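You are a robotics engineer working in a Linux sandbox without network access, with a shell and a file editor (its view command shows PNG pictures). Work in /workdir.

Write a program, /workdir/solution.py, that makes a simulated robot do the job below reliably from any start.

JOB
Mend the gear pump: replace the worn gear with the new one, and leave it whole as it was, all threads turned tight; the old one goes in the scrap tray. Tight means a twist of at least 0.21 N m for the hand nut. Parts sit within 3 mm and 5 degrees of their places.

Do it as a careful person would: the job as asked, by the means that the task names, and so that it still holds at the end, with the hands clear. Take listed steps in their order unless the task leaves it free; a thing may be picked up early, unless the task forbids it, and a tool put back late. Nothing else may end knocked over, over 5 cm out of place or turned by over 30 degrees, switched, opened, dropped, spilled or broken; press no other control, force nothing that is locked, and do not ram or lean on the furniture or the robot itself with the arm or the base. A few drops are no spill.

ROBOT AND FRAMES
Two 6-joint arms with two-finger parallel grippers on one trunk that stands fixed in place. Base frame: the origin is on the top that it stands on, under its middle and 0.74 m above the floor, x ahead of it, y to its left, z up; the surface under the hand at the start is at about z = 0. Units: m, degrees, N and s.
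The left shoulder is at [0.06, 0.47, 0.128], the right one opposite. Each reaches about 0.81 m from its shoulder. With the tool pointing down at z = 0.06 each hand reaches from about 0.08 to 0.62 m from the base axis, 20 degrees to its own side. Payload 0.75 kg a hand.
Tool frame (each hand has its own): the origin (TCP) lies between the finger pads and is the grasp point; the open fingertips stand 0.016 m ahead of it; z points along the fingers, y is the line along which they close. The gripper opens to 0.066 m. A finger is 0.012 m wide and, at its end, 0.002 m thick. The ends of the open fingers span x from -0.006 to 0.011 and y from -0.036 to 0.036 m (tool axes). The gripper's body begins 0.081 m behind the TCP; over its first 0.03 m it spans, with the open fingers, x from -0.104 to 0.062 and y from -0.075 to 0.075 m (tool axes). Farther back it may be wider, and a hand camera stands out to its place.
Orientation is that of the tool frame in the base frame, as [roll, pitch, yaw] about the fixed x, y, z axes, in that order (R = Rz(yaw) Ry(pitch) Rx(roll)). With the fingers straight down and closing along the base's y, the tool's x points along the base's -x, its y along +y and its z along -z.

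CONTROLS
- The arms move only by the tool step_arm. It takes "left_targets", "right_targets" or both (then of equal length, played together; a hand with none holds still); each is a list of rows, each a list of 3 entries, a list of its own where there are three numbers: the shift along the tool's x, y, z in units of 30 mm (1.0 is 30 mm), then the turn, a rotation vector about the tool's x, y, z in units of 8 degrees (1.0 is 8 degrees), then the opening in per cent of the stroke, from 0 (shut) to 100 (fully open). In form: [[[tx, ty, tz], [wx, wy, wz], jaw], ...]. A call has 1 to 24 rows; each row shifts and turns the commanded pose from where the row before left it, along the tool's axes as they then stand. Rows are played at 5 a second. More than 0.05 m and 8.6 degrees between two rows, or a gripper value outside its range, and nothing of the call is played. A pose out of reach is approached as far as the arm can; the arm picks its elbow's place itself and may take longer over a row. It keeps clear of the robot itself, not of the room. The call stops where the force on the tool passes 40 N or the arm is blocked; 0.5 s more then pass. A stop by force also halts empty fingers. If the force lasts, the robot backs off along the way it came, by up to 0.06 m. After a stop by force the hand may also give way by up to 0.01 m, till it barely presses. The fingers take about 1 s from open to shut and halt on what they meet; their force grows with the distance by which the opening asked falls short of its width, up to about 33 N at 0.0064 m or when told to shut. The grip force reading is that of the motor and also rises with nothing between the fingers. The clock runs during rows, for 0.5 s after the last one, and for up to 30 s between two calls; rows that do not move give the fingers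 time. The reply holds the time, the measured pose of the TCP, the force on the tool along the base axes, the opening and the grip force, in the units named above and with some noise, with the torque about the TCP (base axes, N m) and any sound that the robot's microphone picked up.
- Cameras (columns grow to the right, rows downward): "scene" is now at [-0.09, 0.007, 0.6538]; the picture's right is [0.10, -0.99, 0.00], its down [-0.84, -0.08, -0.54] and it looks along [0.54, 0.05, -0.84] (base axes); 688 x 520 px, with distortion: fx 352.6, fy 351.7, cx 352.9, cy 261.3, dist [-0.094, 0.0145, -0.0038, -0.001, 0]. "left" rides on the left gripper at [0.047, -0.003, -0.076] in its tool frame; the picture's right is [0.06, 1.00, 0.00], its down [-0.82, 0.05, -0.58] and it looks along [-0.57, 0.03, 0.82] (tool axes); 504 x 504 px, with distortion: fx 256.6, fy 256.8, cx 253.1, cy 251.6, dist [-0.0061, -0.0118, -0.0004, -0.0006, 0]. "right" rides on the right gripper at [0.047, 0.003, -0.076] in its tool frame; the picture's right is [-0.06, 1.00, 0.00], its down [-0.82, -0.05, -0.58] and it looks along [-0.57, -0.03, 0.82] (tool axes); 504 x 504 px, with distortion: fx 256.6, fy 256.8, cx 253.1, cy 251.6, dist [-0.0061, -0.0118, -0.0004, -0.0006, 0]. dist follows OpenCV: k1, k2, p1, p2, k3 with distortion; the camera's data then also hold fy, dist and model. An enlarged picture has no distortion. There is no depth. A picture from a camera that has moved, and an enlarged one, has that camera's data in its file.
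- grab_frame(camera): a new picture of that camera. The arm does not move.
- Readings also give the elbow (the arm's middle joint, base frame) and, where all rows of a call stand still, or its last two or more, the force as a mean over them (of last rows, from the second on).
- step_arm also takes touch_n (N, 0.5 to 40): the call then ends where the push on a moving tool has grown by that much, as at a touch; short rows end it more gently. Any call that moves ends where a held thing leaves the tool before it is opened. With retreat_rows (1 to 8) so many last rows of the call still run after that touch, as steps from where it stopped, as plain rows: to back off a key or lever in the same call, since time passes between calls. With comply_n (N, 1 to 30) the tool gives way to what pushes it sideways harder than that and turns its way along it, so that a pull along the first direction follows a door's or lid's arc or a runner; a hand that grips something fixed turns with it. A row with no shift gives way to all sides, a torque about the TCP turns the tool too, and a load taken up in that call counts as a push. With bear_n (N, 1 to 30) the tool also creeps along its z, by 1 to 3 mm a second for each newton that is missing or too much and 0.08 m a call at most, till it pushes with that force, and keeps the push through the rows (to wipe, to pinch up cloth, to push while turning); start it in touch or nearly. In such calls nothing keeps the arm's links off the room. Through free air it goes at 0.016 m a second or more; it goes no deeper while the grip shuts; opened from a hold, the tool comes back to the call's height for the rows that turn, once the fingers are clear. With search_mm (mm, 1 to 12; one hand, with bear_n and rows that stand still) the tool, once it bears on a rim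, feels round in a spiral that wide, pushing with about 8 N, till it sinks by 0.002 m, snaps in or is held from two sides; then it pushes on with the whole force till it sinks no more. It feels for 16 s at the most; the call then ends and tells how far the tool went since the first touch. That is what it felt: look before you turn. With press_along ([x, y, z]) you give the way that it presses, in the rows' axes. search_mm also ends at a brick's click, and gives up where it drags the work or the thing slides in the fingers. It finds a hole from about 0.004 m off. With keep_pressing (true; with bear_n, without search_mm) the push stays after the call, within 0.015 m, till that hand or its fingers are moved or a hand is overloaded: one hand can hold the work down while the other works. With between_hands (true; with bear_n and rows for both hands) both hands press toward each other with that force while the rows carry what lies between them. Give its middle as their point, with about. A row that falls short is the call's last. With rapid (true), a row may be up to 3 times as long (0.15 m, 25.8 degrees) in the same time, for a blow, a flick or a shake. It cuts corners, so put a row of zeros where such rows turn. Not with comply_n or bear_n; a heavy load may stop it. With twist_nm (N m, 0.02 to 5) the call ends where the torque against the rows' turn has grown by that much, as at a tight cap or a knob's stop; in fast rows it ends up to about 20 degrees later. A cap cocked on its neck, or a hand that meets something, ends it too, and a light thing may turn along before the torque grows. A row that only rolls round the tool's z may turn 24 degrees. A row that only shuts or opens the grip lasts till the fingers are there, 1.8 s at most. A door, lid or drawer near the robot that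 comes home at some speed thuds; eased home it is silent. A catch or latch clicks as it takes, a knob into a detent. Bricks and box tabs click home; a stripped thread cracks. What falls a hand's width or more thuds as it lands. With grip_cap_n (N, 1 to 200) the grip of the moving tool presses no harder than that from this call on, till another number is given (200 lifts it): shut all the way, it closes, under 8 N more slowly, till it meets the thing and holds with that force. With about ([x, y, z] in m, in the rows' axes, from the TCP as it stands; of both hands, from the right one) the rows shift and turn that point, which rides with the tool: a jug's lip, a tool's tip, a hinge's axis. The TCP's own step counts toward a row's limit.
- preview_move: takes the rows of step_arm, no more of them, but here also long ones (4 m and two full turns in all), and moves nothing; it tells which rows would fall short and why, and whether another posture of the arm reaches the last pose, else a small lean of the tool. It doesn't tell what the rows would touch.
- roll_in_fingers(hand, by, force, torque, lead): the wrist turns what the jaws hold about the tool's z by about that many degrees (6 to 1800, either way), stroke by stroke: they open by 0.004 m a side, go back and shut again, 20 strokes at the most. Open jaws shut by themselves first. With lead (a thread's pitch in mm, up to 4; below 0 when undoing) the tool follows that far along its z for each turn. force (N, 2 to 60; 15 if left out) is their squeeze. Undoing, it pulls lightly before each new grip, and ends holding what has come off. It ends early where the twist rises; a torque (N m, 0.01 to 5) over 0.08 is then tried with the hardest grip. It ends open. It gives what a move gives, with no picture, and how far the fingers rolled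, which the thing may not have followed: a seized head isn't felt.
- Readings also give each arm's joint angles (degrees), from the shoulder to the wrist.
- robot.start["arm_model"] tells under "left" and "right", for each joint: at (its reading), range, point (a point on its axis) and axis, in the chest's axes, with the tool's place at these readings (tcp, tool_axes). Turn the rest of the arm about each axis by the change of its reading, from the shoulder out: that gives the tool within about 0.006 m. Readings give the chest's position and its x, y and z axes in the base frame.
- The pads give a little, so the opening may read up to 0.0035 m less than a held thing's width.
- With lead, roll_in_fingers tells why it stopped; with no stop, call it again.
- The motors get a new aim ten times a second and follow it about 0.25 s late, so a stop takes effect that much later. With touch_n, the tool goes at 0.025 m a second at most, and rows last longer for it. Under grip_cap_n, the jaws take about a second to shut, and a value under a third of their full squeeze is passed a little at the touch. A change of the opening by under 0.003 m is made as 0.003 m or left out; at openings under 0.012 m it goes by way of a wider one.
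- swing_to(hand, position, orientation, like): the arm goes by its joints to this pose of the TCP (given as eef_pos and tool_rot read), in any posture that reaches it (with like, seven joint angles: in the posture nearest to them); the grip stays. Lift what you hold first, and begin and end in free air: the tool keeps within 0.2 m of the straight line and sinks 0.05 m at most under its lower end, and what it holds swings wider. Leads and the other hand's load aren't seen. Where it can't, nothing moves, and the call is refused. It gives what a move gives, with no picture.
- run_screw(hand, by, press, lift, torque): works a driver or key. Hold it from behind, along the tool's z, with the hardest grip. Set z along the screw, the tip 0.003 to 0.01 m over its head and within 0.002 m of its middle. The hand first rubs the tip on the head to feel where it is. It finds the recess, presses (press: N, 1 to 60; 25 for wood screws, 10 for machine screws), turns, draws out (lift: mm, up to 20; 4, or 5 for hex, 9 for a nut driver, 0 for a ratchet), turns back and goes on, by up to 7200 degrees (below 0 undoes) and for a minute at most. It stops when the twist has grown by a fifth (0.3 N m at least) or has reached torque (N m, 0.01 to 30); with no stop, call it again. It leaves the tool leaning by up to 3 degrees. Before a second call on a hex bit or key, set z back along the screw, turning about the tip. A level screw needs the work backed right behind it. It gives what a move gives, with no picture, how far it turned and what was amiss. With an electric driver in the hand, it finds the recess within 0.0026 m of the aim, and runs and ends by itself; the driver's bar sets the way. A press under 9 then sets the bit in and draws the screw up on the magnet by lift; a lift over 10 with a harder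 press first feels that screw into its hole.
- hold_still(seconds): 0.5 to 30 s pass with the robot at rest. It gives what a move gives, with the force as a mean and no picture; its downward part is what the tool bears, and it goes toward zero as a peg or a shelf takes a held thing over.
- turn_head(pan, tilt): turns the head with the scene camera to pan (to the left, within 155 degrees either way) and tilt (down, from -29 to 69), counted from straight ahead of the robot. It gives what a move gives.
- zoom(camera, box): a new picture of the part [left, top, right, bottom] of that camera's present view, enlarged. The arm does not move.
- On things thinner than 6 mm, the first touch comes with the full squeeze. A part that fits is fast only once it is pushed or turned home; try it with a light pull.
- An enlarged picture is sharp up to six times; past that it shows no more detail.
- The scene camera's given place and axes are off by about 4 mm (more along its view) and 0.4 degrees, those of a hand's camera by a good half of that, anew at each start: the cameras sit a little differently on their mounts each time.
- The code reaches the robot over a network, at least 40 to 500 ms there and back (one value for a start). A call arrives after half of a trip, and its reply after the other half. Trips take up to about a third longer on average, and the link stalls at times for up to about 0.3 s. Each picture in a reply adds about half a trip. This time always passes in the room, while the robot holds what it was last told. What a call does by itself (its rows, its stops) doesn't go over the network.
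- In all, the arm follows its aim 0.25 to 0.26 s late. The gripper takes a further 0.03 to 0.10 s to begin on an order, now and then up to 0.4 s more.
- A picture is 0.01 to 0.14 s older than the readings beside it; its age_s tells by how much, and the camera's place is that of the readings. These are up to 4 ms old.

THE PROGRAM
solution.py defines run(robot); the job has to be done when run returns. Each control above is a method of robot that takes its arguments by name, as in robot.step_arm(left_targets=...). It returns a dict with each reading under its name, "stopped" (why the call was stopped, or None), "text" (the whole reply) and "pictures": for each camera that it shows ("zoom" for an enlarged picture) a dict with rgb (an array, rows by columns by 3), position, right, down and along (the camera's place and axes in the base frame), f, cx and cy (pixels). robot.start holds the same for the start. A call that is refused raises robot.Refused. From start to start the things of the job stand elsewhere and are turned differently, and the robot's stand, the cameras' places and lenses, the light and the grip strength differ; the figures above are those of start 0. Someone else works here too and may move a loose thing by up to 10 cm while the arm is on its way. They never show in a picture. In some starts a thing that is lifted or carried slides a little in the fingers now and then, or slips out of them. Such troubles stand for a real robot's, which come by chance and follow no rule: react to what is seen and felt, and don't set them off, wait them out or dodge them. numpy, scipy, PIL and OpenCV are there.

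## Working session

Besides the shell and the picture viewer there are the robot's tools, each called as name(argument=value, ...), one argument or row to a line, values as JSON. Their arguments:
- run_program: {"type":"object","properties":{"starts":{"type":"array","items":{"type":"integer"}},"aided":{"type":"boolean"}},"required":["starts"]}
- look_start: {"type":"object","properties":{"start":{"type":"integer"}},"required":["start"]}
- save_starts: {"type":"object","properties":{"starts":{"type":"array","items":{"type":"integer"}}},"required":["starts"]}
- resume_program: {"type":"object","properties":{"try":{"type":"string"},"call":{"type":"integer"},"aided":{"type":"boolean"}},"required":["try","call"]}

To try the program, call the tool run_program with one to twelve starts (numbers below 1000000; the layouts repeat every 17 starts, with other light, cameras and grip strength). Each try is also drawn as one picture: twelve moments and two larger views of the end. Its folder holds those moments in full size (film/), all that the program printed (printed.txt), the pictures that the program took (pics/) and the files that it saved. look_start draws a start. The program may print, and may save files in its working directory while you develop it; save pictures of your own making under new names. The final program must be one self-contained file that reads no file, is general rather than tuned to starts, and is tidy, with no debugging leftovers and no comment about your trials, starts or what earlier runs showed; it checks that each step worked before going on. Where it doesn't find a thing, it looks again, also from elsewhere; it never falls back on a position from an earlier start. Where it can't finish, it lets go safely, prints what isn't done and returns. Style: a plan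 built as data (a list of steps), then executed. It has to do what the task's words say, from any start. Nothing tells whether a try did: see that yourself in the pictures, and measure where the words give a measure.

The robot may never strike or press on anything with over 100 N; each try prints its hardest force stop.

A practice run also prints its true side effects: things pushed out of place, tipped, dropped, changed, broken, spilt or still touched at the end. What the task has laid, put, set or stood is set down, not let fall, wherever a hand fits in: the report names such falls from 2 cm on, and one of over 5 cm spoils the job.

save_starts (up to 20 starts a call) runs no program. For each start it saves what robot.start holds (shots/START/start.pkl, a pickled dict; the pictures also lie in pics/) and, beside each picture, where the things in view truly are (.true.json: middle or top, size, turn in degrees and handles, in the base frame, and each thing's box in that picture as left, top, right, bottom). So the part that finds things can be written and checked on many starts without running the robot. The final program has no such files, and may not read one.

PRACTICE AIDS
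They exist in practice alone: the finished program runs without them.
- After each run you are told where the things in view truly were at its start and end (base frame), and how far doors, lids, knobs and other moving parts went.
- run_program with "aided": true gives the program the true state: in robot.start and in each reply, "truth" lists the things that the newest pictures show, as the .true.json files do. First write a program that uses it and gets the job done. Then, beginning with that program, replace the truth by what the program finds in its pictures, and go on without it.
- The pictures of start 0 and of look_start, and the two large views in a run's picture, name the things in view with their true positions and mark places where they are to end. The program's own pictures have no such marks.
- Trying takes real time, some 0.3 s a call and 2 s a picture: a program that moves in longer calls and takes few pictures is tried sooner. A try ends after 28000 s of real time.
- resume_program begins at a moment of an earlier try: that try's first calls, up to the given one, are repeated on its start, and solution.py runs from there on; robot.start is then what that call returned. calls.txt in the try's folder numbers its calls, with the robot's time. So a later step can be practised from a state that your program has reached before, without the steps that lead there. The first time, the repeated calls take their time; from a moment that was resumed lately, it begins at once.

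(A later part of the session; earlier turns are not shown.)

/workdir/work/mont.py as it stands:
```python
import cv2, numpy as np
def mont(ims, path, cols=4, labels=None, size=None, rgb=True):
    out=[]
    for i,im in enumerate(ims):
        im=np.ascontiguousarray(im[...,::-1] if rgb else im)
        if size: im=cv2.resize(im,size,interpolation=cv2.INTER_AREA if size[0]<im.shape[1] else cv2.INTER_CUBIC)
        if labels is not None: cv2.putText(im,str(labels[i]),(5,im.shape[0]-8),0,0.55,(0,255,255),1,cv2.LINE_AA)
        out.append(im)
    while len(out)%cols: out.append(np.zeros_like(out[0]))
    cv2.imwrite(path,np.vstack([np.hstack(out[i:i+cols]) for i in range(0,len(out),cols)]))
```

```bash
cd /workdir && cat work/dev.py work/dev_head.py work/fake.py work/state.py work/sub.py work/regress.py work/lg.sh work/log.sh work/brief.sh; ls work/src_034; tail -45 runs/040_start114/calls.txt | tr '\n' ';'; echo; ls runs/040_start114/pics | grep png | tail -20 | tr '\n' ' '
```

```text
# ============================ development wrapper ============================
import pickle, os, time, glob, json, traceback
np.set_printoptions(precision=2, suppress=True, linewidth=170)
def tw(T):
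    t=to_twist(T); return np.r_[t[:3]/MM,t[3:]/DEG]
class G: fitter=None; robot=None; f=None; nfit=0; true0=None; t0=time.time(); tag=''; truth=[]; marks=[]
def log(*a):
    G.f.write(' '.join(str(x) for x in a)+'\n'); G.f.flush()
def PP():
    p=G.fitter and G.fitter.bench.pump
    return np.eye(4) if p is None or p is False else p
def show_pose(T):
    T=inv(PP())@T; return '%s yaw %.1f tilt %s'%(T[:3,3]/MM,yaw_of(T)/DEG,T[:2,2]/DEG)
def true_lines(*names):
    for t in G.truth:
        if any(n in t['name'] for n in names) and G.true0 is not None:
            c=np.array(t.get('centre',t.get('top')))-[*G.true0,0]
            if norm(c)<.45: log('        TRUE',t['name'],np.array([c[1],-c[0],c[2]])/MM,'yaw',t['yaw']-90,'tilt',t.get('tilt'),t.get('foot_top_z'))
class Proxy:
    def __init__(s,robot): s.r=robot; s.start=robot.start; s.Refused=robot.Refused; s.n=0; s.last=robot.start; s.t=robot.start.get('t')
    def __getattr__(s,name):
        fn=getattr(s.r,name)
        def call(**k):
            r=fn(**k); s.n+=1; s.last=r; s.t=r.get('t',s.t)
            if r.get('truth'): G.truth=r['truth']
            o={a:b for a,b in k.items() if 'targets' not in a}
            line='%d %s %s'%(s.n,name,o or '')
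            if 'left_targets' in k:
                rows=k['left_targets']; line+=' rows %d d %s w %s jaw %.1f'%(len(rows),np.sum([x[0] for x in rows],0)*30,np.sum([x[1] for x in rows],0)*8,rows[-1][2]*.66)
            if 'left_eef_pos' in r:
                line+='\n      t %.1f (%.0f) F %s M %s open %.1f grip %.1f q5 %.1f'%(r['t'],time.time()-G.t0,np.array(r['left_contact_force']),np.array(r['left_moment']),r['left_opening']*1e3,r['left_grasp_force'],r['left_joint angles'][6])
                if G.fitter:
                    arm=G.fitter.arm; old=dict(arm.__dict__); arm.note(r); line+=' tip '+show_pose(arm.pose@shift(z=TIP)); arm.__dict__.update(old)
                if r.get('stopped'): line+='\n      STOP '+r['stopped']
                if r.get('sound'): line+='\n      SOUND '+str(r['sound'])
            log(line)
            return r
        return call
_fit_edges=fit_edges
def fit_edges(view,shape,guess,doubt,others=(),**o):
    fit=_fit_edges(view,shape,guess,doubt,others,**o); G.nfit+=1
    name=next((k for k,v in globals().items() if v is shape and k.isupper()),'other')
    log('    fit %d %s sup %.2f n %d %s  off %s'%(G.nfit,name,fit.support,fit.count,show_pose(view.pose@fit.pose),tw(inv(guess)@fit.pose)))
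    im=((view.rgb/255)**.8*255).astype(np.uint8)
    for pose,col in ((guess,(255,0,255)),(fit.pose,(0,255,0))):
        p=visible_edges(shape,pose,others)[0]; px=view.project(apply(pose,p))
        for u in px[view.shows(px)][::1 if col[1] else 3]: cv2.circle(im,tuple(int(x) for x in np.rint(u*16)),12,col,-1,cv2.LINE_AA,4)
    cv2.putText(im,'%d %s %.2f c%d'%(G.nfit,name,fit.support,G.robot.n),(4,18),0,.6,(255,255,0),2)
    cv2.imwrite('fit_%04d.jpg'%G.nfit,im[...,::-1],[1,88])
    d={k:v for k,v in view.__dict__.items() if k not in('rgb','blocked')}
    G.fits.append(dict(n=G.nfit,call=G.robot.n,name=name,view=d,blocked=cv2.imencode('.png',view.blocked)[1],guess=guess,doubt=doubt,options=o,pose=fit.pose,pump=PP(),truth=G.truth,place=G.place,
        others=[(next((k for k,v in globals().items() if v is s and k.isupper()),None),p) for s,p in others]))
    return fit
G.fits=[]
_accept=Bench.accept
def accept(self,view,thing,fit,**k):
    found=_accept(self,view,thing,fit,**k); name=next(k for k,v in self.things.items() if v is thing)
    log('    recognise',name,found,'sup %.2f tilt %.0f'%(fit.support,tilt_of(view.pose@fit.pose)/DEG),'centre',apply(inv(PP())@view.pose@fit.pose,[0,0,thing.height/2])/MM); true_lines(name.split()[-1] if 'nut' in name else name); return found
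Bench.accept=accept
_outlines=Bench.outlines_at
def outlines_at(self,view,thing,place):
    log('  > outlines',apply(inv(PP()),place)/MM); G.place=(next(k for k,v in self.things.items() if v is thing),place); return _outlines(self,view,thing,place)
Bench.outlines_at=outlines_at
_identify=Bench.identify
def identify(self,view,thing,guesses):
    log('  > identify first fit',G.nfit+1)
    try: return _identify(self,view,thing,guesses)
    finally: G.place=None
G.place=None
Bench.identify=identify
def traced(cls,*names):
    for name in names:
        def make(fn,name):
            def call(self,*a,**k):
                log('  >',name); return fn(self,*a,**k)
            return call
        setattr(cls,name,make(getattr(cls,name),name))
traced(Fitter,*[n for n in Fitter.__dict__ if n[0]!='_' and not any(s[1] is getattr(Fitter,n) for s in PLAN)]); traced(Bench,'locate','search','inspect','measure_grip','free_spot','travel')
def print(*a):
    import builtins; builtins.print(*a); log('PRINT',*a)
def save_state(fitter,number):
    b=fitter.bench; cut=lambda o,*k:{a:v for a,v in o.__dict__.items() if a not in k}
    state=dict(number=number,t=G.robot.t,call=G.robot.n,start=G.start,true0=G.true0,arm=cut(fitter.arm,'robot','reply'),eye=cut(b.eye,'robot','arm','lens'),lens=b.eye.lens.__dict__,
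        bench=cut(b,'robot','arm','eye','things','held','scene'),scene=b.scene.__dict__,held=next((k for k,v in b.things.items() if v is b.held),None),things={k:(v.home,v.pose,v.fallen) for k,v in b.things.items()})
    for k in('lens','scene'): state[k]=dict(state[k],rgb=state[k]['rgb'].astype(np.uint8)[:1,:1],blocked=state[k]['blocked'].shape)
    pickle.dump(state,open('ckpt_%02d.pkl'%number,'wb'))
def load_state(robot):
    states=[pickle.load(open(f,'rb')) for f in sorted(glob.glob('/workdir/runs/*_start%d*/ckpt_*.pkl'%G.start))]
    s=min(states[::-1],key=lambda s:abs(s['t']-robot.start['t'])+50*norm(s['arm']['reading'][:3,3]-robot.start['left_eef_pos']))
    print('resuming at step',s['number'],'t',s['t'],robot.start['t'])
    def new(cls,d): o=cls.__new__(cls); o.__dict__.update(d); return o
    view=lambda d:new(View,dict(d,blocked=np.zeros(d['blocked'],np.uint8)))
    arm=new(Arm,dict(s['arm'],robot=robot)); arm.note(robot.start)
    b=new(Bench,dict(s['bench'],robot=robot,arm=arm,things=loose_things(),scene=view(s['scene']),eye=new(HandCamera,dict(s['eye'],robot=robot,arm=arm,lens=view(s['lens'])))))
    for k,(home,pose,fallen) in s['things'].items(): b.things[k].home,b.things[k].pose,b.things[k].fallen=home,pose,fallen
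    b.held=b.things.get(s['held']); G.true0=s['true0']; robot.n=s['call']
    return new(Fitter,dict(arm=arm,bench=b)),s['number']
def steps(fitter,first,last):
    for number in range(first,min(last,len(PLAN))):
        log('=====',number,PLAN[number][0]); ok=carry_out(fitter,PLAN[number],G.robot.Refused)
        (log if ok else print)('step',number,PLAN[number][0],'ok' if ok else 'FAILED','call',G.robot.n,'t',G.robot.t,'real %.0f'%(time.time()-G.t0))
        log('LEADS',(fitter.arm.leads/DEG).ravel())
        if not ok: return False
        if 'left_eef_pos' not in G.robot.last: G.robot.hold_still(seconds=.5)
        save_state(fitter,number+1); G.marks.append('%d@%d'%(number+1,G.robot.n))
        pickle.dump(G.fits,open('fits.pkl','wb'))
    return True
def run(robot):
    G.f=open('calls.log','a'); G.start=int(os.getcwd().split('_start')[-1].split('_')[0]); G.robot=robot=Proxy(robot); G.t0=time.time()
    for t in robot.start.get('truth',[]):
        if t['name']=='pump cover': G.true0=t['centre'][:2]
    try:
        fitter,first=load_state(robot) if robot.start['t']>1 else (Fitter(robot),0)
        G.fitter=fitter; first and log('===== 0 resumed'); job(fitter,first)
    except Exception: print(traceback.format_exc())
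    finally: pickle.dump(G.fits,open('fits.pkl','wb')); print('ckpts',*G.marks,'real %.0f'%(time.time()-G.t0))


import pickle, os
np.set_printoptions(precision=2, suppress=True, linewidth=170)
def tw(T):
    t=to_twist(T); return np.r_[t[:3]/MM,t[3:]/DEG]
LOG=[]
def keep(tag,view,**k):
    d=dict(view.__dict__); d['rgb']=np.rint(view.rgb).astype(np.uint8); LOG.append(dict(tag=tag,view=d,**k))
def dump(): pickle.dump(LOG,open('log.pkl','wb'))
def truth(r,*names):
    for t in r.get('truth',[]):
        if any(n in t['name'] for n in names) and 'centre' in t: print('   TRUTH',t['name'],t['centre'],t['yaw'],t['tilt'],t['foot_top_z'],t['size'])
def brief(r):
    print('   ',' | '.join(l for l in r['text'].split('\n') if not l.startswith(('right','chest','head','left_elbow','left joints'))))
def setup(robot):
    arm=Arm(robot); eye=HandCamera(robot,arm)
    c=[t for t in robot.start['truth'] if t['name']=='pump cover'][0]['centre']
    P=level((c[0],c[1],0),np.pi/2)
    whole=PUMP+[Prism(113.5,53.5,10,(66,75)),Prism(113.5,48,10,(48,66),shows=''),Prism(42,22,3,(75,87),shows='')]+[cylinder(28.8,(75,92.3),(x,0)) for x in STUDS]
    arm.move(P@downward((0,0,.2),np.pi/2)); arm.settle(P@downward((0,0,.16),np.pi/2),(3,3,2,2))
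    print('calib',eye.calibrate(),eye.mount[:3,3]/MM)
    v=eye.look(); g=inv(v.pose)@P
    a=best_alignment(v,whole,[g@turn(z=a*DEG) for a in (-6,-3,0,3,6)],45)
    f=fit_edges(v,whole,g,spread(20,20,5,5),start=a,reaches=(8,8,5,5,3,2,1.5)); print('first',f.support,tw(inv(g)@f.pose))
    eye.adopt(v,P,f)
    return arm,eye,P
class Proxy:
    """logs every call to calls.log"""
    def __init__(s,robot): s.r=robot; s.start=robot.start; s.Refused=robot.Refused; s.n=0; s.f=open('calls.log','a'); s.arm=None; s.P=np.eye(4); s.t0=time.time()
    def __getattr__(s,name):
        fn=getattr(s.r,name)
        def call(**k):
            r=fn(**k); s.n+=1
            o={a:b for a,b in k.items() if 'targets' not in a}
            line='%d %s %s'%(s.n,name,o or '')
            if 'left_targets' in k:
                rows=k['left_targets']; line+=' rows %d d %s w %s jaw %.1f'%(len(rows),np.sum([x[0] for x in rows],0)*30,np.sum([x[1] for x in rows],0)*8,rows[-1][2]*.66)
            if 'left_eef_pos' in r:
                line+='\n      t %.1f (%.0f) F %s M %s open %.1f grip %.1f q %s'%(r['t'],time.time()-s.t0,np.array(r['left_contact_force']),np.array(r['left_moment']),r['left_opening']*1e3,r['left_grasp_force'],np.array(r['left_joint angles'])[JOINTS])
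                if s.arm:
                    s.arm.note(r); T=inv(s.P)@s.arm.pose; line+=' tip %s yaw %.1f tilt %s'%(apply(T,[0,0,TIP])/MM,yaw_of(T)/DEG,T[:2,2]/DEG)
                if r.get('stopped'): line+='\n      STOP '+r['stopped']
                if r.get('sound'): line+='\n      SOUND '+str(r['sound'])
            s.f.write(line+'\n'); s.f.flush(); s.last=r
            return r
        return call
from lib import *
class Fake:
    Refused=KeyError
    def __init__(s,n): s.start=pickle.load(open('/workdir/shots/%d/start.pkl'%n,'rb'))
    def swing_to(s,**k): return s.start
def bench_for(n):
    r=Fake(n); f=Fitter(r); b=f.bench
    b.bare=np.ones(AREA.shape[:2],bool); b.leaflet_gap=np.ones(AREA.shape[:2]); return f,b
from lib import *
class Fake:
    Refused=KeyError
    def preview_move(s,**k): return {'text':'every row is in reach'}
def state(run,n):
    s=pickle.load(open(rundir(run)+'/ckpt_%02d.pkl'%n,'rb'))
    def new(cls,d): o=cls.__new__(cls); o.__dict__.update(d); return o
    view=lambda d:new(View,dict(d,blocked=np.zeros(d['blocked'],np.uint8)))
    robot=Fake(); arm=new(Arm,dict(s['arm'],robot=robot))
    b=new(Bench,dict(s['bench'],robot=robot,arm=arm,things=loose_things(),scene=view(s['scene']),eye=new(HandCamera,dict(s['eye'],robot=robot,arm=arm,lens=view(s['lens'])))))
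    for k,v in s['things'].items(): b.things[k].home,b.things[k].pose=v[:2]
    b.held=b.things.get(s['held'])
    return new(Fitter,dict(arm=arm,bench=b)),b
def sub(path, old, new):
    s=open(path).read(); assert s.count(old)==1,(path,old,s.count(old)); open(path,'w').write(s.replace(old,new))
def between(path, a, b, new):
    s=open(path).read(); i=s.index(a); j=s.index(b,i+1) if b else len(s); open(path,'w').write(s[:i]+new+s[j:])
from lib import *
import lib,re
def old(run):
    return {int(m[1]):(float(m[2]),int(m[3])) for m in re.finditer(r'fit (\d+) \w+ sup ([\d.]+) n (\d+)',open(rundir(run)+'/calls.log').read())}
def replay(run,name,shape,verbose=True):
    O=old(run); out=[]
    for n,f in {f['n']:f for f in pickle.load(open(rundir(run)+'/fits.pkl','rb'))}.items():
        if f['name']!=name: continue
        v,f=fit_rec(run,n)
        fit=fit_edges(v,shape,f['guess'],f['doubt'],others_of(f),**f['options'])
        d=tw(inv(f['pose'])@fit.pose); out.append((n,O[n][0],fit.support,fit.count,*d))
        if verbose: print(run,n,'old %.2f new %.2f n %d'%(O[n][0],fit.support,fit.count),d,show_pose(v.pose@fit.pose,f['pump']).split('yaw')[0])
    return np.array(out)
#!/bin/bash
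# lg.sh RUN FROMCALL TOCALL: short log
work/brief.sh $1 $2 $3 250 | grep -v "^ > \(measure_grip\|seat_for\|travel\|locate\|take\|turn_nut\|lift\|close_on\)" | sed -E "s/ w \[[^]]*\]//; s/'touch_n'/T/; s/'twist_nm'/W/; s/ jaw [0-9.]+//; s/ t [0-9.]+//; s/recognise/rec/; s/centre //" | cut -c1-${4:-150}
#!/bin/bash
# log.sh RUN_START from to : compact log between steps
d=$(ls -d /workdir/runs/${1/_/_start}* | head -1)
awk -v a=$2 -v b=${3:-99} '/^===== /{on=($2>=a&&$2<=b)} on' $d/calls.log | grep -v "zoom {" | sed 's/step_arm //; s/  */ /g; s/\[ /[/g; s/ \]/]/g' | awk '/^ t /{printf "%s",$0; next} {printf "\n%s",$0}' | sed 's/stopped in row/row/; s/; the commanded.*//' | cut -c1-260; echo
#!/bin/bash
# brief.sh RUN FROMCALL TOCALL [width]: the log without the fits, by call numbers
work/log.sh $1 0 99 | awk -v a=$2 -v b=$3 '/^[0-9]+ /{c=$1} c>=a&&c<=b' | grep -v '^ fit' | sed -E 's/ M \[[^]]*\]//; s/ \([0-9]+\)//; s/swing_to \{.*\} /swing /; s/ grip [-0-9.]+//' | cut -c1-${4:-200}
10_geom.py
20_solids.py
25_parts.py
30_view.py
40_arm.py
50_eye.py
55_things.py
60_bench.py
70_fitter.py
90_plan.py
199 339.7 s step_arm;200 339.8 s zoom;201 342.1 s step_arm;202 342.2 s zoom;203 344.0 s step_arm;204 345.4 s step_arm;205 345.5 s zoom;206 345.7 s zoom;207 349.4 s step_arm;208 349.5 s zoom;209 353.0 s step_arm;210 353.1 s zoom;211 354.7 s step_arm;212 356.9 s step_arm;213 358.9 s step_arm;214 359.0 s zoom;215 360.1 s zoom;216 362.6 s step_arm;217 363.4 s swing_to;218 364.6 s step_arm;219 365.4 s step_arm;220 368.2 s step_arm;221 368.3 s zoom;222 369.4 s zoom;223 372.0 s step_arm;224 372.8 s swing_to;225 374.0 s step_arm;226 375.3 s step_arm;227 376.1 s swing_to;228 377.3 s step_arm;229 378.4 s step_arm;230 379.2 s swing_to;231 380.4 s step_arm;232 381.6 s step_arm;233 382.8 s step_arm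;234 384.1 s step_arm;235 385.3 s step_arm;236 386.2 s swing_to;237 387.4 s step_arm;238 388.6 s step_arm;239 389.9 s step_arm;240 391.1 s step_arm;241 392.3 s step_arm;242 393.6 s step_arm;243 394.8 s step_arm;
207_zoom.png 209_zoom.png 212_zoom.png 214_zoom.png 220_zoom.png 222_zoom.png 223_zoom.png 224_zoom.png 228_zoom.png 229_zoom.png 232_zoom.png 234_zoom.png 237_zoom.png 238_zoom.png 240_zoom.png 242_zoom.png 247_zoom.png 248_zoom.png 254_zoom.png 255_zoom.png 
```

```bash
cd /workdir && tail -62 runs/040_start118/calls.txt | tr '\n' ';'; echo; ls runs/040_start118/pics | grep png | tail -30 | tr '\n' ' '; cat > work/t71.py <<'EOF'
from mont import mont
import cv2,glob,os,sys
N=sorted(glob.glob('runs/040_start114/pics/*.png'))[-12:]
mont([cv2.imread(n)[:,:,::-1] for n in N],'work/a.png',4,[os.path.basename(n) for n in N],(400,400))
N=sorted(glob.glob('runs/040_start118/pics/*.png'))[-20:]
mont([cv2.imread(n)[:,:,::-1] for n in N],'work/b.png',5,[os.path.basename(n) for n in N],(360,360))
EOF
work/py work/t71.py
```

```text
230 428.0 s step_arm;231 429.1 s step_arm;232 431.1 s step_arm;233 432.9 s step_arm;234 433.1 s zoom;235 437.2 s step_arm;236 438.2 s swing_to;237 440.4 s step_arm;238 441.4 s step_arm;239 443.7 s step_arm;240 444.0 s zoom;241 445.3 s zoom;242 448.2 s step_arm;243 451.0 s step_arm;244 451.3 s zoom;245 478.3 s step_arm;246 480.6 s step_arm;247 480.9 s zoom;248 499.0 s step_arm;249 499.2 s zoom;250 501.0 s step_arm;251 503.2 s step_arm;252 507.1 s step_arm;253 507.4 s zoom;254 508.6 s zoom;255 511.6 s step_arm;256 511.9 s zoom;257 539.7 s step_arm;258 540.0 s zoom;259 554.5 s step_arm;260 557.0 s step_arm;261 557.2 s zoom;262 558.6 s step_arm;263 560.6 s step_arm;264 561.5 s swing_to;265 562.9 s step_arm;266 565.2 s step_arm;267 569.2 s step_arm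;268 569.5 s zoom;269 570.7 s zoom;270 573.6 s step_arm;271 573.9 s zoom;272 591.9 s step_arm;273 592.9 s swing_to;274 594.3 s step_arm;275 596.3 s step_arm;276 599.9 s step_arm;277 603.3 s step_arm;278 604.3 s swing_to;279 605.7 s step_arm;280 606.8 s step_arm;281 610.8 s step_arm;282 614.2 s step_arm;283 615.2 s swing_to;284 616.7 s step_arm;285 617.7 s step_arm;286 621.7 s step_arm;287 625.3 s step_arm;288 626.3 s swing_to;289 627.7 s step_arm;290 628.7 s step_arm;291 631.3 s step_arm;
233_zoom.png 235_zoom.png 236_zoom.png 237_zoom.png 241_zoom.png 242_zoom.png 245_zoom.png 247_zoom.png 250_zoom.png 251_zoom.png 253_zoom.png 255_zoom.png 260_zoom.png 261_zoom.png 263_zoom.png 265_zoom.png 272_zoom.png 278_zoom.png 279_zoom.png 282_zoom.png 286_zoom.png 288_zoom.png 293_zoom.png 294_zoom.png 296_zoom.png 299_zoom.png 302_zoom.png 310_zoom.png 311_zoom.png 313_zoom.png 
```

View /workdir/work/a.png

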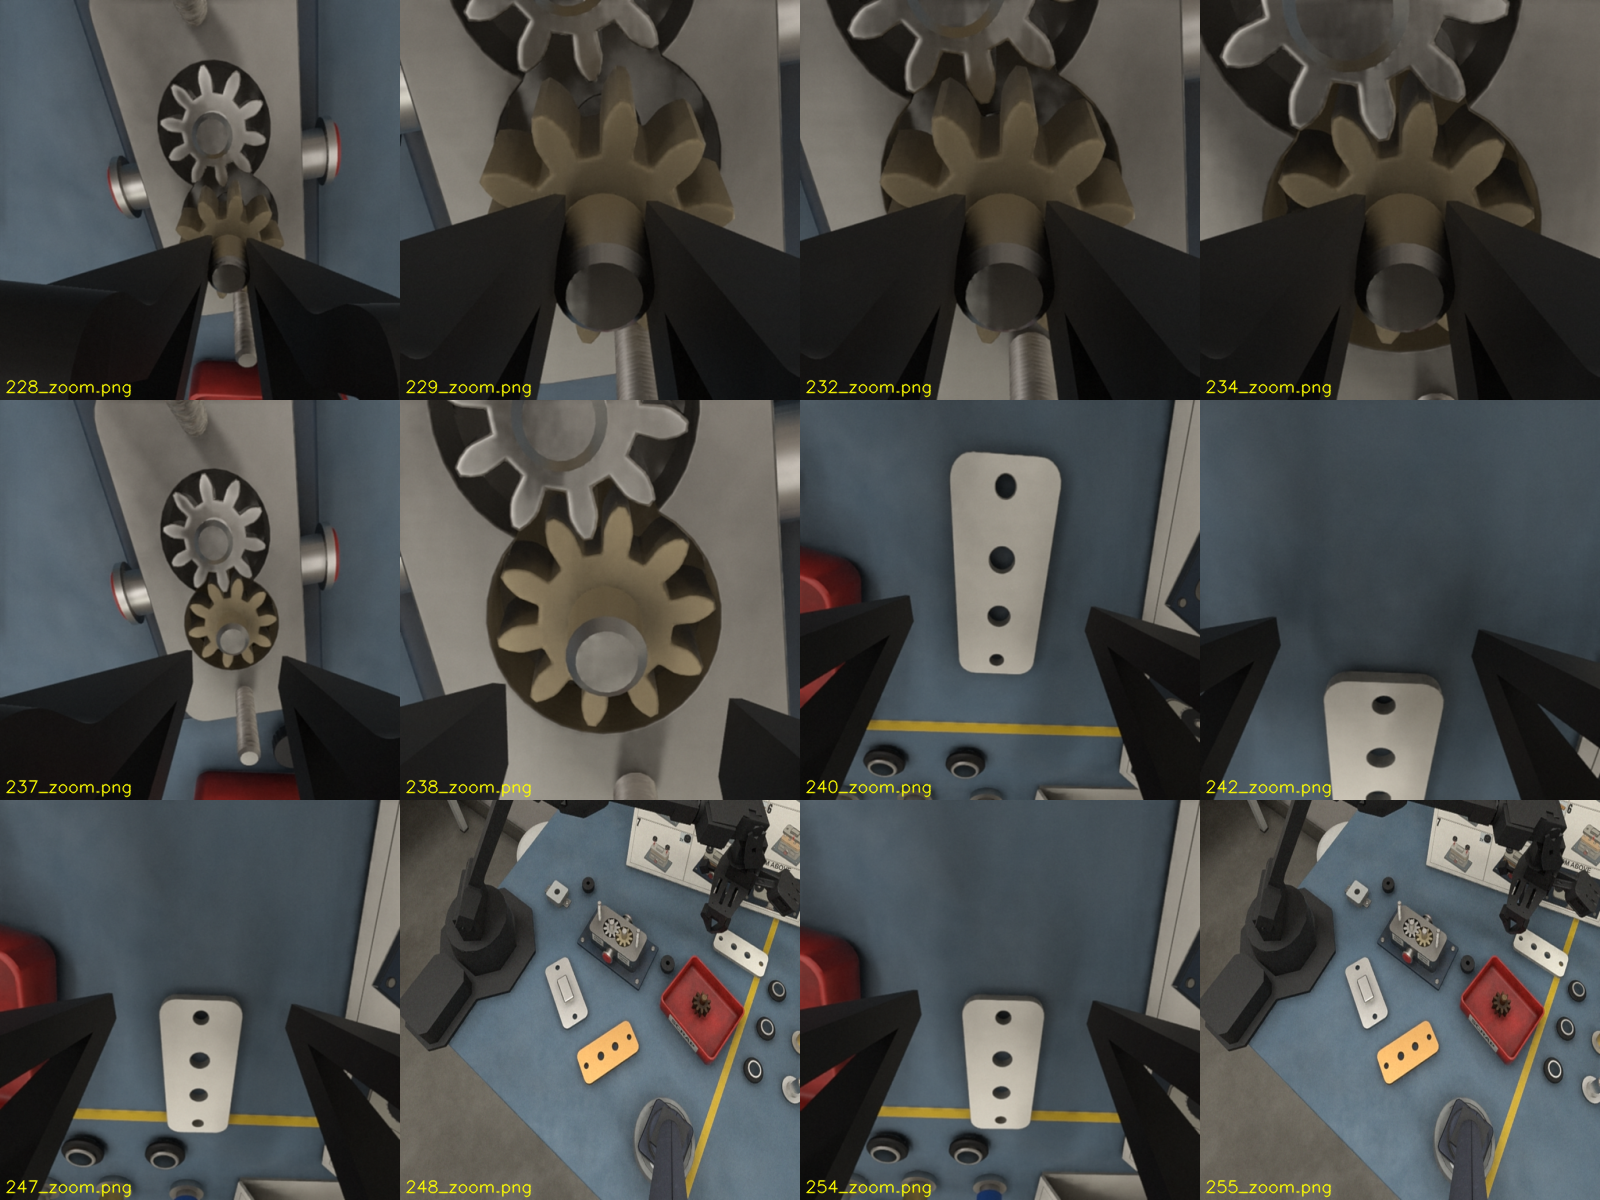

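View /workdir/work/b.png

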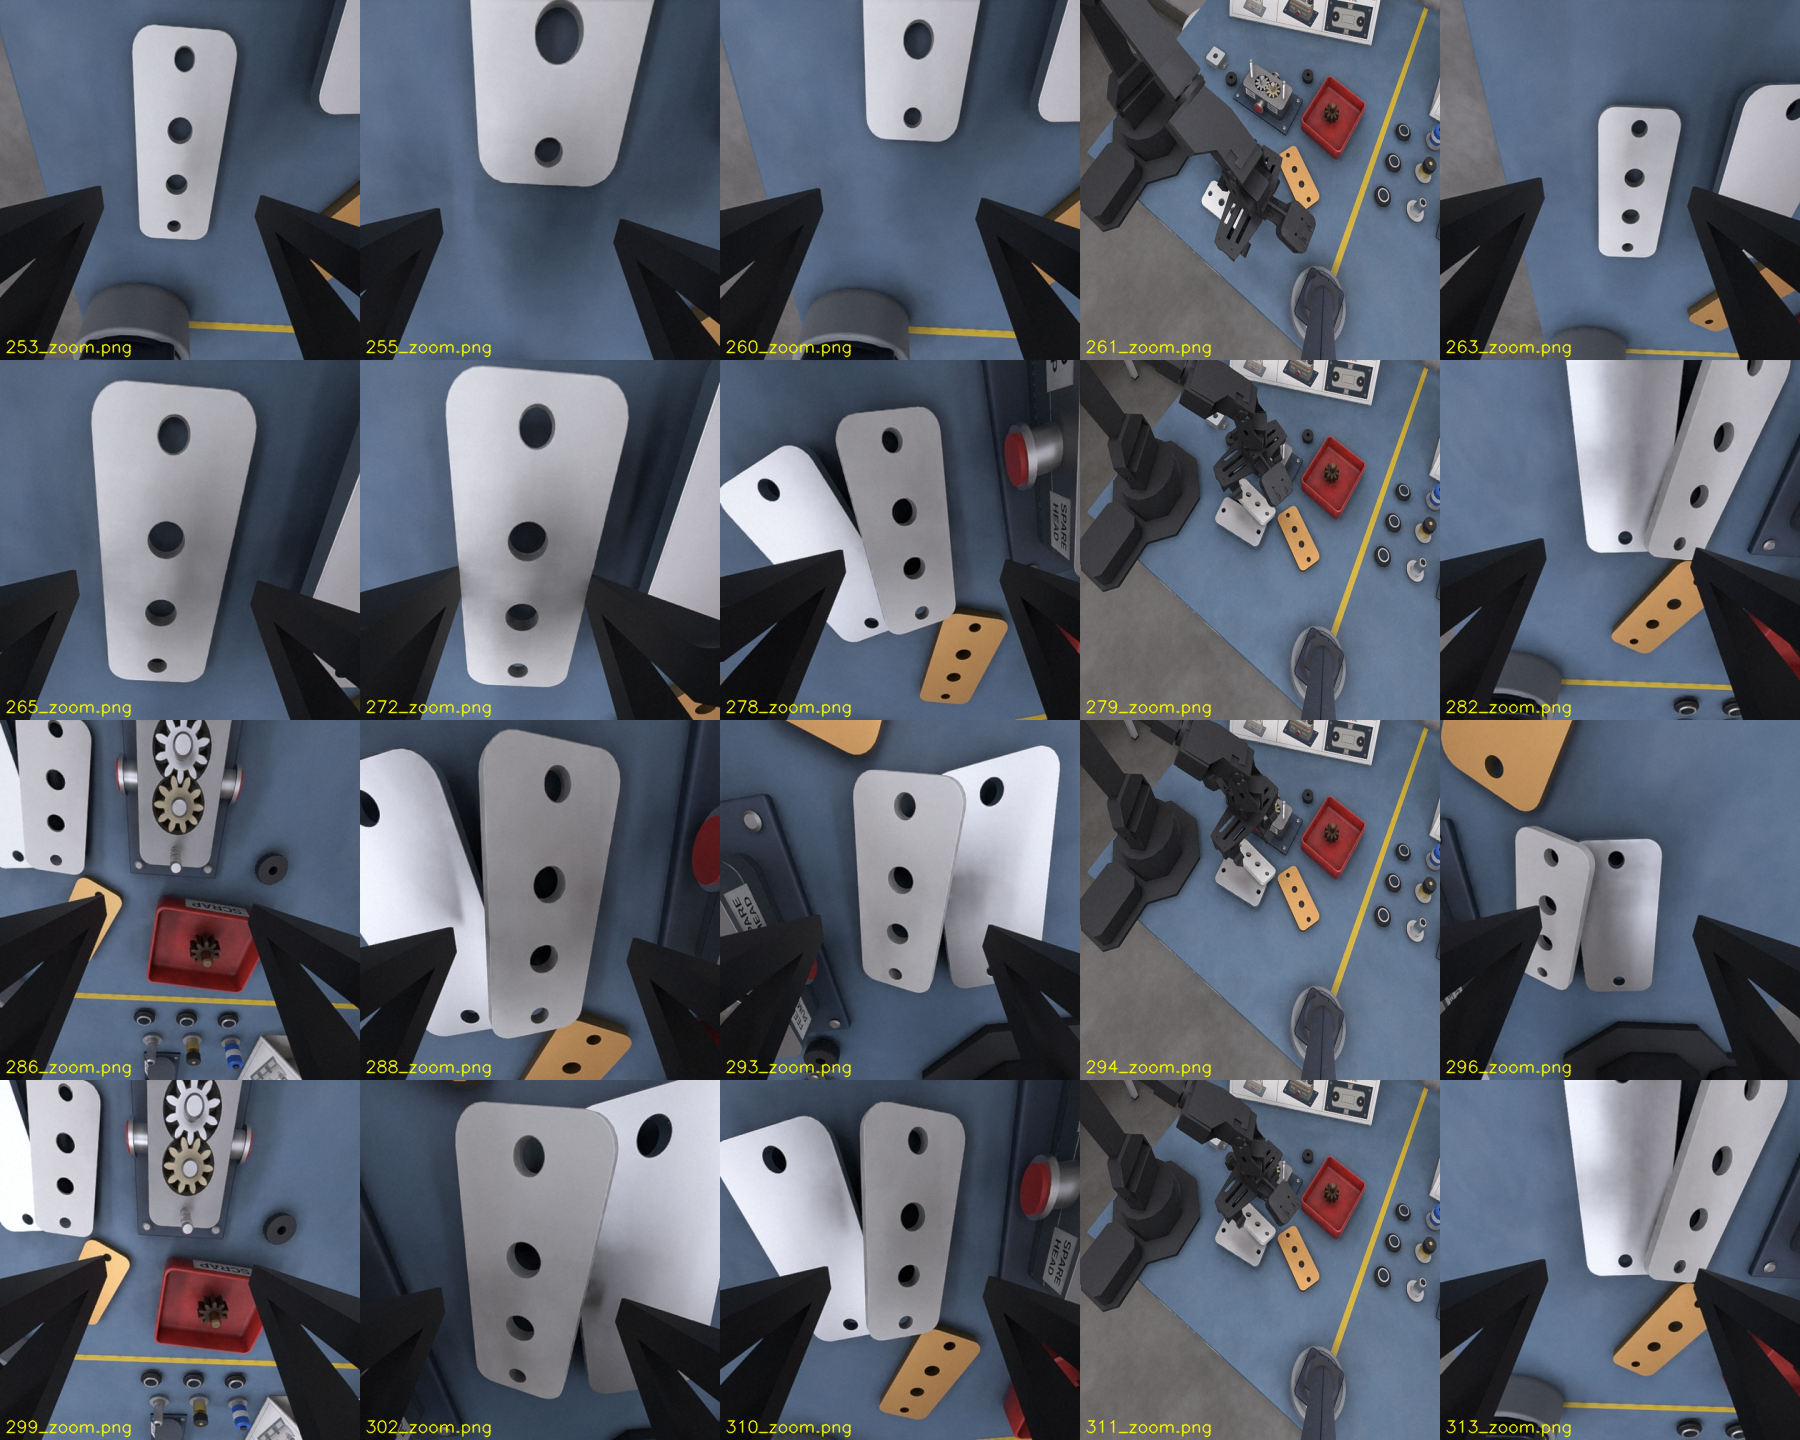

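```bash
cd /workdir && cat > work/t72.py <<'EOF'
from mont import mont
import cv2,glob,os,sys
N=sorted(glob.glob('runs/040_start118/pics/*.png'))
N=[n for n in N if 110<=int(os.path.basename(n)[:3])<=175][:20]
mont([cv2.imread(n)[:,:,::-1] for n in N],'work/b.png',5,[os.path.basename(n) for n in N],(340,340))
EOF
work/py work/t72.py; cat work/lib.py; ls work/src_034 -la; ls *.sh *.py src 2>/dev/null; cat build.sh 2>/dev/null
```

```text
import glob, sys, pickle
sys.path.insert(0,'/workdir/work')
for f in sorted(glob.glob('/workdir/src/[1-8]*.py')):
    exec(compile(open(f).read(), f, 'exec'))
from mont import mont
np.set_printoptions(precision=2, suppress=True, linewidth=170)
def tw(T):
    t=to_twist(T); return np.r_[t[:3]/MM,t[3:]/DEG]
def draw(view, items, scale=2, others=(), raw=None, gamma=1.0):
    im=view.rgb if raw is None else raw
    im=cv2.resize(((im/255.)**gamma*255).astype(np.uint8),None,fx=scale,fy=scale,interpolation=cv2.INTER_CUBIC)
    for k,(shape,pose) in enumerate(items):
        p,t=visible_edges(shape,pose,others)
        px=view.project(apply(pose,p)); px=px[view.shows(px)]
        for u in (px+0.5)*scale-0.5:
            cv2.circle(im,tuple(np.rint(u*16).astype(int)),16,[(0,255,0),(255,0,255),(255,255,0),(0,255,255),(255,80,0)][k%5],-1,cv2.LINE_AA,4)
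    return im
def read_pose(r,h='left'):
    return make_pose(r[h+'_eef_pos'],Rotation.from_euler('xyz',r[h+'_tool_rot'],degrees=True).as_matrix())
def load(d):
    L=pickle.load(open(d+'/log.pkl','rb'))
    for e in L:
        if 'view' in e:
            v=View.__new__(View); v.__dict__.update(e['view']); v.rgb=v.rgb.astype(np.float32); e['view']=v
    return L
def last(k=-1): return sorted(glob.glob('/workdir/runs/*'))[k]
import json
_F={};_J={}
def rundir(run): return glob.glob('/workdir/runs/'+run.replace('_','_start'))[0]
def fit_rec(run,n):
    """(view, record) of a logged fit"""
    d=rundir(run)
    if d not in _F: _F[d]={f['n']:f for f in pickle.load(open(d+'/fits.pkl','rb'))}
    f=_F[d][n]; v=View.__new__(View); v.__dict__.update(f['view'])
    if d not in _J: _J[d]=[(p,json.load(open(p))) for p in sorted(glob.glob(d+'/pics/*.json')) if 'true' not in p]
    g=[min(_J[d],key=lambda e:abs(e[1]['cx']-v.centre[0])+abs(e[1]['cy']-v.centre[1])+abs(e[1].get('f',e[1].get('fx'))-v.focal[0])+20*norm(np.array(e[1]['position'])-v.pose[:3,3])+.002*abs(int(e[0].split('/')[-1].split('_')[0])-f['call']*1.17))[0][:-5]+'.png']
    v.raw=cv2.imread(g[0])[...,::-1].astype(np.float32); v.rgb=cv2.GaussianBlur(v.raw,(0,0),.7); v.blocked=cv2.imdecode(f['blocked'],0)
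    return v,f
def others_of(f): return [(globals()[k],p) for k,p in f['others'] if k]
def show_pose(T,P=np.eye(4)):
    T=inv(P)@T; return '%s yaw %.1f tilt %.1f %s'%(T[:3,3]/MM,yaw_of(T)/DEG,tilt_of(T)/DEG,T[:3,2])
total 108
drwxr-xr-x 2 agent agent  4096 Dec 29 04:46 .
drwxr-xr-x 7 agent agent  4096 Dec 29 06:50 ..
-rw-r--r-- 1 agent agent  1895 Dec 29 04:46 10_geom.py
-rw-r--r-- 1 agent agent  7187 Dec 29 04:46 20_solids.py
-rw-r--r-- 1 agent agent  3289 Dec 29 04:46 25_parts.py
-rw-r--r-- 1 agent agent 13307 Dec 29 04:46 30_view.py
-rw-r--r-- 1 agent agent 11331 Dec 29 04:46 40_arm.py
-rw-r--r-- 1 agent agent  3664 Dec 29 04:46 50_eye.py
-rw-r--r-- 1 agent agent  6822 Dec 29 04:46 55_things.py
-rw-r--r-- 1 agent agent 24030 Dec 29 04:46 60_bench.py
-rw-r--r-- 1 agent agent 13502 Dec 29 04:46 70_fitter.py
-rw-r--r-- 1 agent agent  2017 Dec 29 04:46 90_plan.py
solution.py

src:
10_geom.py
20_solids.py
25_parts.py
30_view.py
40_arm.py
50_eye.py
55_things.py
60_bench.py
70_fitter.py
90_plan.py
```

View /workdir/work/b.png

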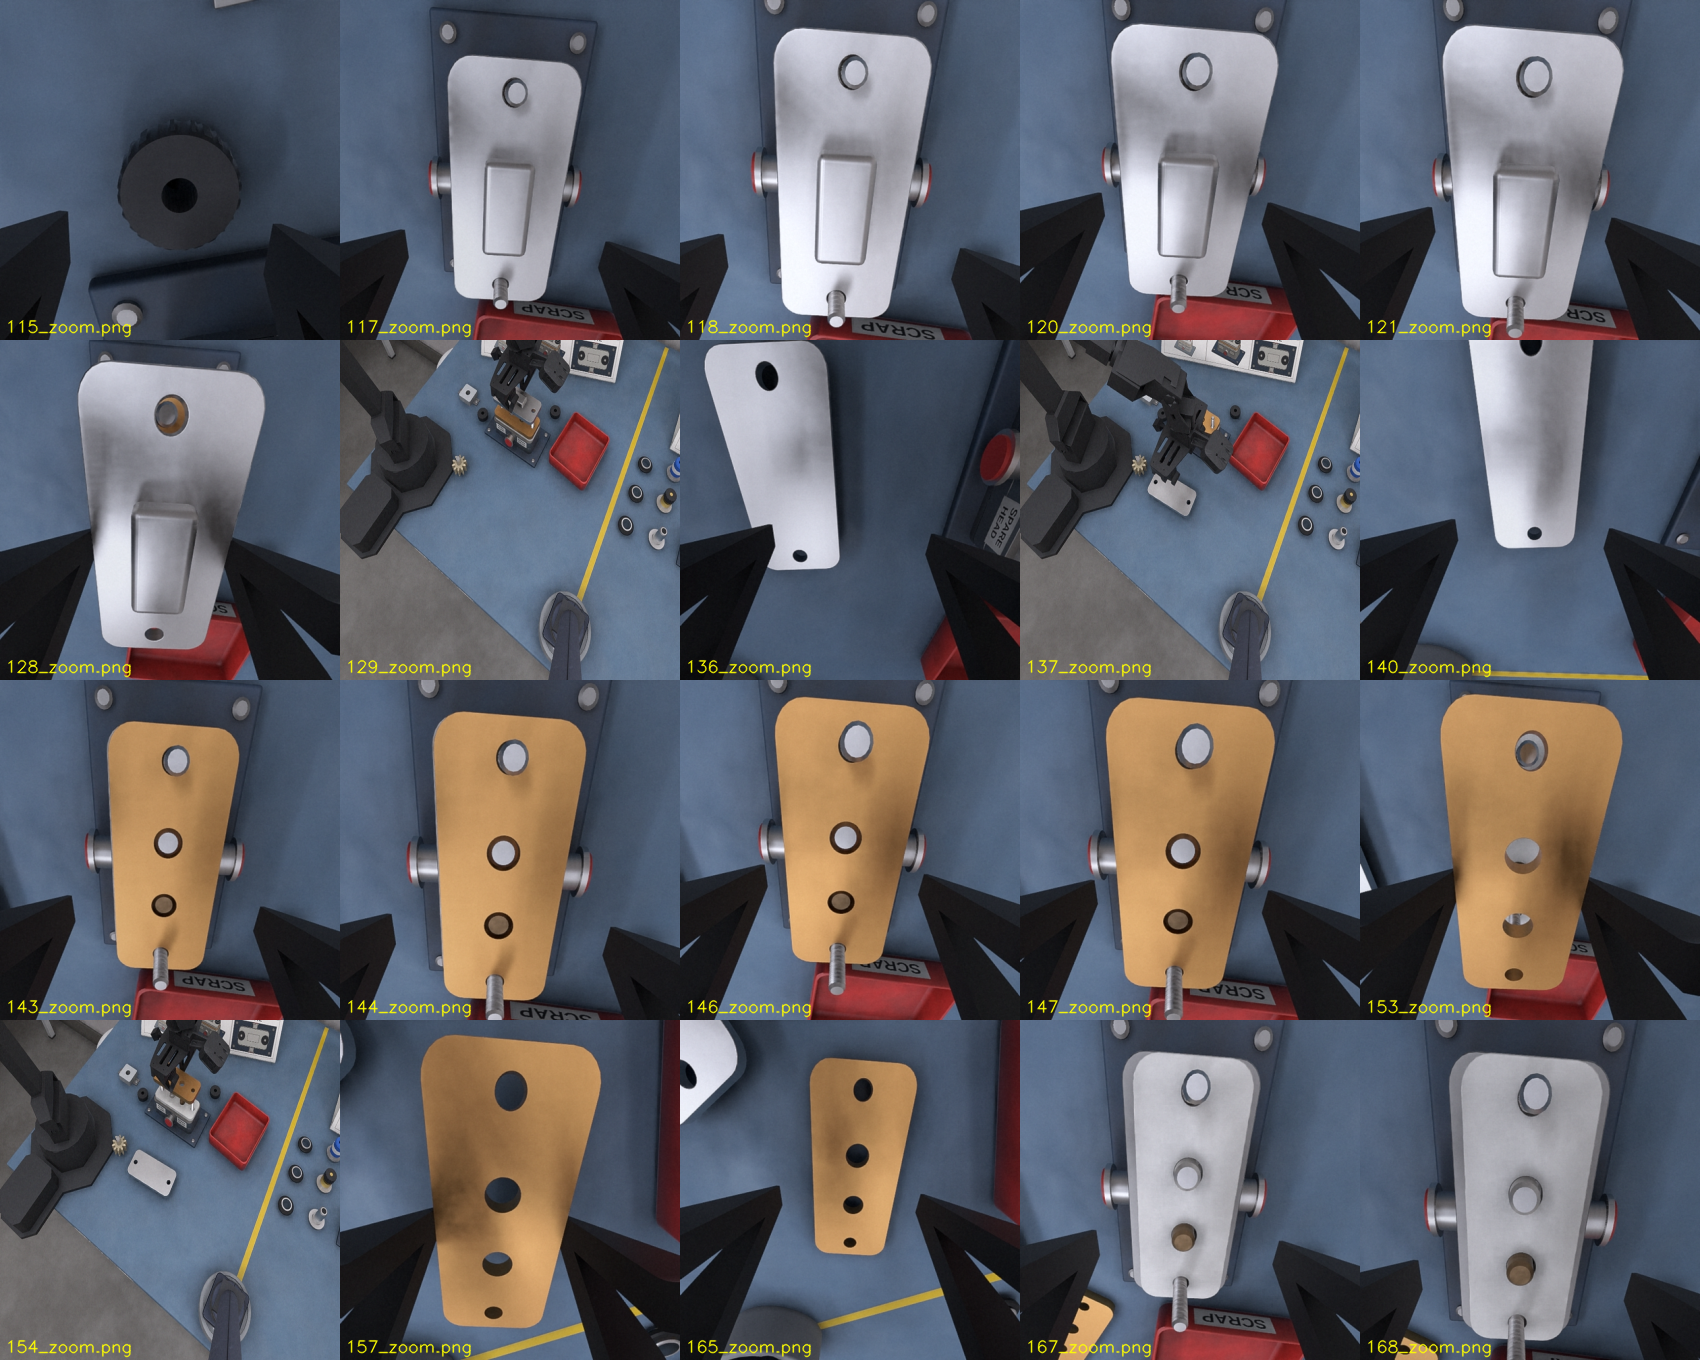

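```bash
cd /workdir && grep -H "left the tool" runs/0[23]*/printed.txt runs/04*/printed.txt | sed -E 's/runs\///; s/\/printed.txt//; s/\(left hand.*//' | awk -F_ '$1>=20' | tr '\n' ';' | cut -c1-5000; echo; ls runs | sed 's/_.*//' | sort | uniq -c | tail -22 | tr '\n' ' '; echo; ls -la . | head -30; cat work/j12.py; cat work/j11.py; history | tail -3; grep -l "src/" work/*.sh work/*.py /workdir/* 2>/dev/null | head
```

```text
021_start6:shuffle gear: stopped in row 4 ;024_start27:lift off the wear plate: stopped in row 6 ;024_start29:lift off the bearing plate: stopped in row 7 ;024_start31:put back the bearing plate: stopped in row 5 ;024_start32:take off the right nut: stopped in row 6 ;024_start32:take off the right nut: stopped in row 5 ;024_start32:take off the right nut: stopped in row 6 ;025_start35:put in the new gear: stopped in row 1 ;025_start35:put back the wear plate: stopped in row 7 ;025_start35:put back the cover: stopped in row 5 ;025_start41:put the worn gear in the scrap tray: stopped in row 9 ;026_start41:put the worn gear in the scrap tray: stopped in row 9 ;027_start41:take: stopped in row 3 ;028_start45:take off the right nut: stopped in row 10 ;028_start45:lift off the wear plate: stopped in row 6 ;028_start45:lift off the wear plate: stopped in row 4 ;028_start45:lift off the wear plate: stopped in row 4 ;028_start45:lift off the wear plate: stopped in row 4 ;028_start47:lift off the cover: stopped in row 7 ;031_start50:put back the wear plate: stopped in row 11 ;031_start52:lift off the wear plate: stopped in row 13 ;031_start52:put back the bearing plate: stopped in row 5 ;032_start62:lift off the bearing plate: stopped in row 5 ;032_start62:put back the bearing plate: stopped in row 4 ;032_start62:put back the bearing plate: stopped in row 5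 ;032_start64:lift off the bearing plate: stopped in row 7 ;032_start64:put back the bearing plate: stopped in row 1 ;032_start68:lift off the bearing plate: stopped in row 8 ;032_start68:lift off the bearing plate: stopped in row 9 ;032_start69:lift off the cover: stopped in row 12 ;032_start69:put back the cover: stopped in row 8 ;032_start72:take off the left nut: stopped in row 6 ;033_start62:take off the left nut: stopped in row 18 ;033_start62:put back the wear plate: stopped in row 5 ;034_start80:lift off the cover: stopped in row 12 ;034_start80:lift off the bearing plate: stopped in row 12 ;037_start93:lift off the cover: stopped in row 1 ;039_start100:lift off the cover: stopped in row 10 ;039_start100:lift off the cover: stopped in row 7 ;039_start104:lift off the cover: stopped in row 9 ;040_start109:screw on the left nut: stopped in row 16 ;040_start116:put back the wear plate: stopped in row 6 ;040_start118:lift off the cover: stopped in row 7 ;040_start118:put back the wear plate: stopped in row 14 ;040_start119:put in the new gear: stopped in row 4 ;

      4 019      12 020       4 021       1 022       4 023       8 024      12 025       1 026       1 027       4 028       1 029       1 030      12 031      12 032       4 033      12 034       1 035       1 036      12 037       1 038      12 039      12 040 
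total 144
drwxr-xr-x   9 agent agent  4096 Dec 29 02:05 .
drwxr-xr-x  22 root  root   4096 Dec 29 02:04 ..
drwxr-xr-x   2 agent agent  4096 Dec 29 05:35 __pycache__
-rwxr-xr-x   1 agent agent   256 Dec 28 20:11 mk
drwxr-xr-x   2 agent agent  4096 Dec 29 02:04 pics
drwxr-xr-x 172 agent agent  4096 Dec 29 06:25 runs
drwxr-xr-x  19 agent agent  4096 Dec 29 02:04 shots
-rw-r--r--   1 agent agent 90328 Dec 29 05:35 solution.py
drwxr-xr-x   2 agent agent  4096 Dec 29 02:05 src
drwxr-xr-x   3 agent agent  4096 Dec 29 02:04 start0
drwxr-xr-x   7 agent agent  4096 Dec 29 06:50 work
exec(open('/workdir/work/j11.py').read().split('def job')[0])
def hem_at(fitter,name,wide,tight):
    a=fitter.arm; b=fitter.bench; p=b.things[name]
    fitter.take(p,lambda t:False); fitter.lay_down(p.facing(wide,yaw_of(p.pose))); b.locate(p)
    goal=p.facing(tight,yaw_of(p.pose))
    tools=[p.grasp(p.pose,yaw_of(p.pose)+y)@shift(x*MM) for y in (0,np.pi) for x in (42,-42)]
    k=max(range(4),key=lambda k:min(b.room_for(goal@inv(p.pose)@tools[k],p.width,p),.02)-.003*abs(wrap(yaw_of(tools[k])-np.pi/2)))
    fitter.reach_round(p,lambda t:[t.grasp(t.pose,yaw_of(t.pose)+[0,np.pi][k//2])@shift([42,-42][k%2]*MM)]); g=fitter.close_on(p)
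    a.push(goal@inv(g),4*MM,touch_n=25); p.pose=a.pose@g
    a.queue_rest(); a.queue_jaw(p.width+4*MM); a.play(); a.push(shift(z=70*MM)@a.pose,10*MM); a.queue_jaw(STROKE); a.play(); b.eye.look()
    print(' hemmed',name,'call',G.robot.n,[(t['centre'],t['yaw']) for t in G.truth if name.split()[0] in t['name']],'room %.0f'%(b.room_round(p,p.pose)/MM))
def job(fitter,first):
    b=fitter.bench
    if not hasattr(b,'ever_bare'): b.ever_bare=b.bare.copy()
    fitter.arm.anchor(); tray=b.things['tray'].pose
    tray=b.things['tray'].facing(tray,np.pi/2)
    by_tray=lambda g:tray@shift(30*MM,-(54.8+g+24)*MM,-tray[2,3])
    xs=np.arange(.35,.55,.001); foot=xs[np.argmax(value_at(b.leaflet_gap,np.column_stack([xs,xs*0+.25]))<=0)]; print('foot',foot)
    by_leaf=lambda g:level((foot-(g+25.5)*MM,.25,0),83*DEG)
    by_block=lambda g:b.pump@level((.18,(33+27+g)*-MM,0),0)
    for n,spec in [(9,('wear plate',by_tray(32),by_tray(8))),(10,('bearing plate',by_leaf(55),by_leaf(14))),(11,('cover',by_block(35),by_block(8)))]:
        try: hem_at(fitter,*spec)
        except Trouble as e: print(' injection trouble',e); fitter.recover()
        if not steps(fitter,n,n+1): break
def hem(fitter,name,side,gap,along,yaw):
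    """fault injection: leaves a plate beside the pump"""
    a=fitter.arm; b=fitter.bench; p=b.things[name]
    fitter.take(p,lambda t:False); f=lambda g:b.pump@level((along*MM,side*(45*MM+g*MM+p.width/2),0),yaw*DEG)
    fitter.lay_down(p.facing(f(32),yaw_of(p.pose))); b.locate(p)
    fitter.reach_round(p,lambda t:[t.grasp(t.pose,np.pi/2)@shift(-42*MM*np.sign(along or 1)*-1,0)]); g=fitter.close_on(p)
    goal=p.facing(f(gap),yaw_of(p.pose)); a.push(goal@inv(g),4*MM,touch_n=25); p.pose=a.pose@g
    a.queue_rest(); a.queue_jaw(p.width+4*MM); a.play(); a.push(shift(z=70*MM)@a.pose,10*MM); a.queue_jaw(STROKE); a.play(); b.eye.look()
    print(' hemmed',name,'call',G.robot.n,[(np.round(apply(inv(b.pump),t['centre'])/MM),t['yaw']) for t in G.truth if name.split()[0] in t['name']])
_slide=Fitter.slide_clear
def slide(self,p):
    p0=p.pose; _slide(self,p); print('  slid',np.round((inv(self.bench.pump)@p.pose-inv(self.bench.pump)@p0)[:3,3]/MM),'call',G.robot.n)
Fitter.slide_clear=slide
def job(fitter,first):
    b=fitter.bench
    if not hasattr(b,'ever_bare'): b.ever_bare=b.bare.copy()
    fitter.arm.anchor()
    for n,spec in [(9,('wear plate',-1,12,5,0)),(10,('bearing plate',-1,8,-20,0)),(11,('cover',1,10,10,0))]:
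        try: hem(fitter,*spec)
        except Trouble as e: print(' injection trouble',e); fitter.recover()
        if not steps(fitter,n,n+1): break
work/e1.py
work/e2.py
work/e3.py
work/e4.py
work/e5.py
work/e6.py
work/e7.py
work/e70.py
work/e71.py
work/e72.py
```

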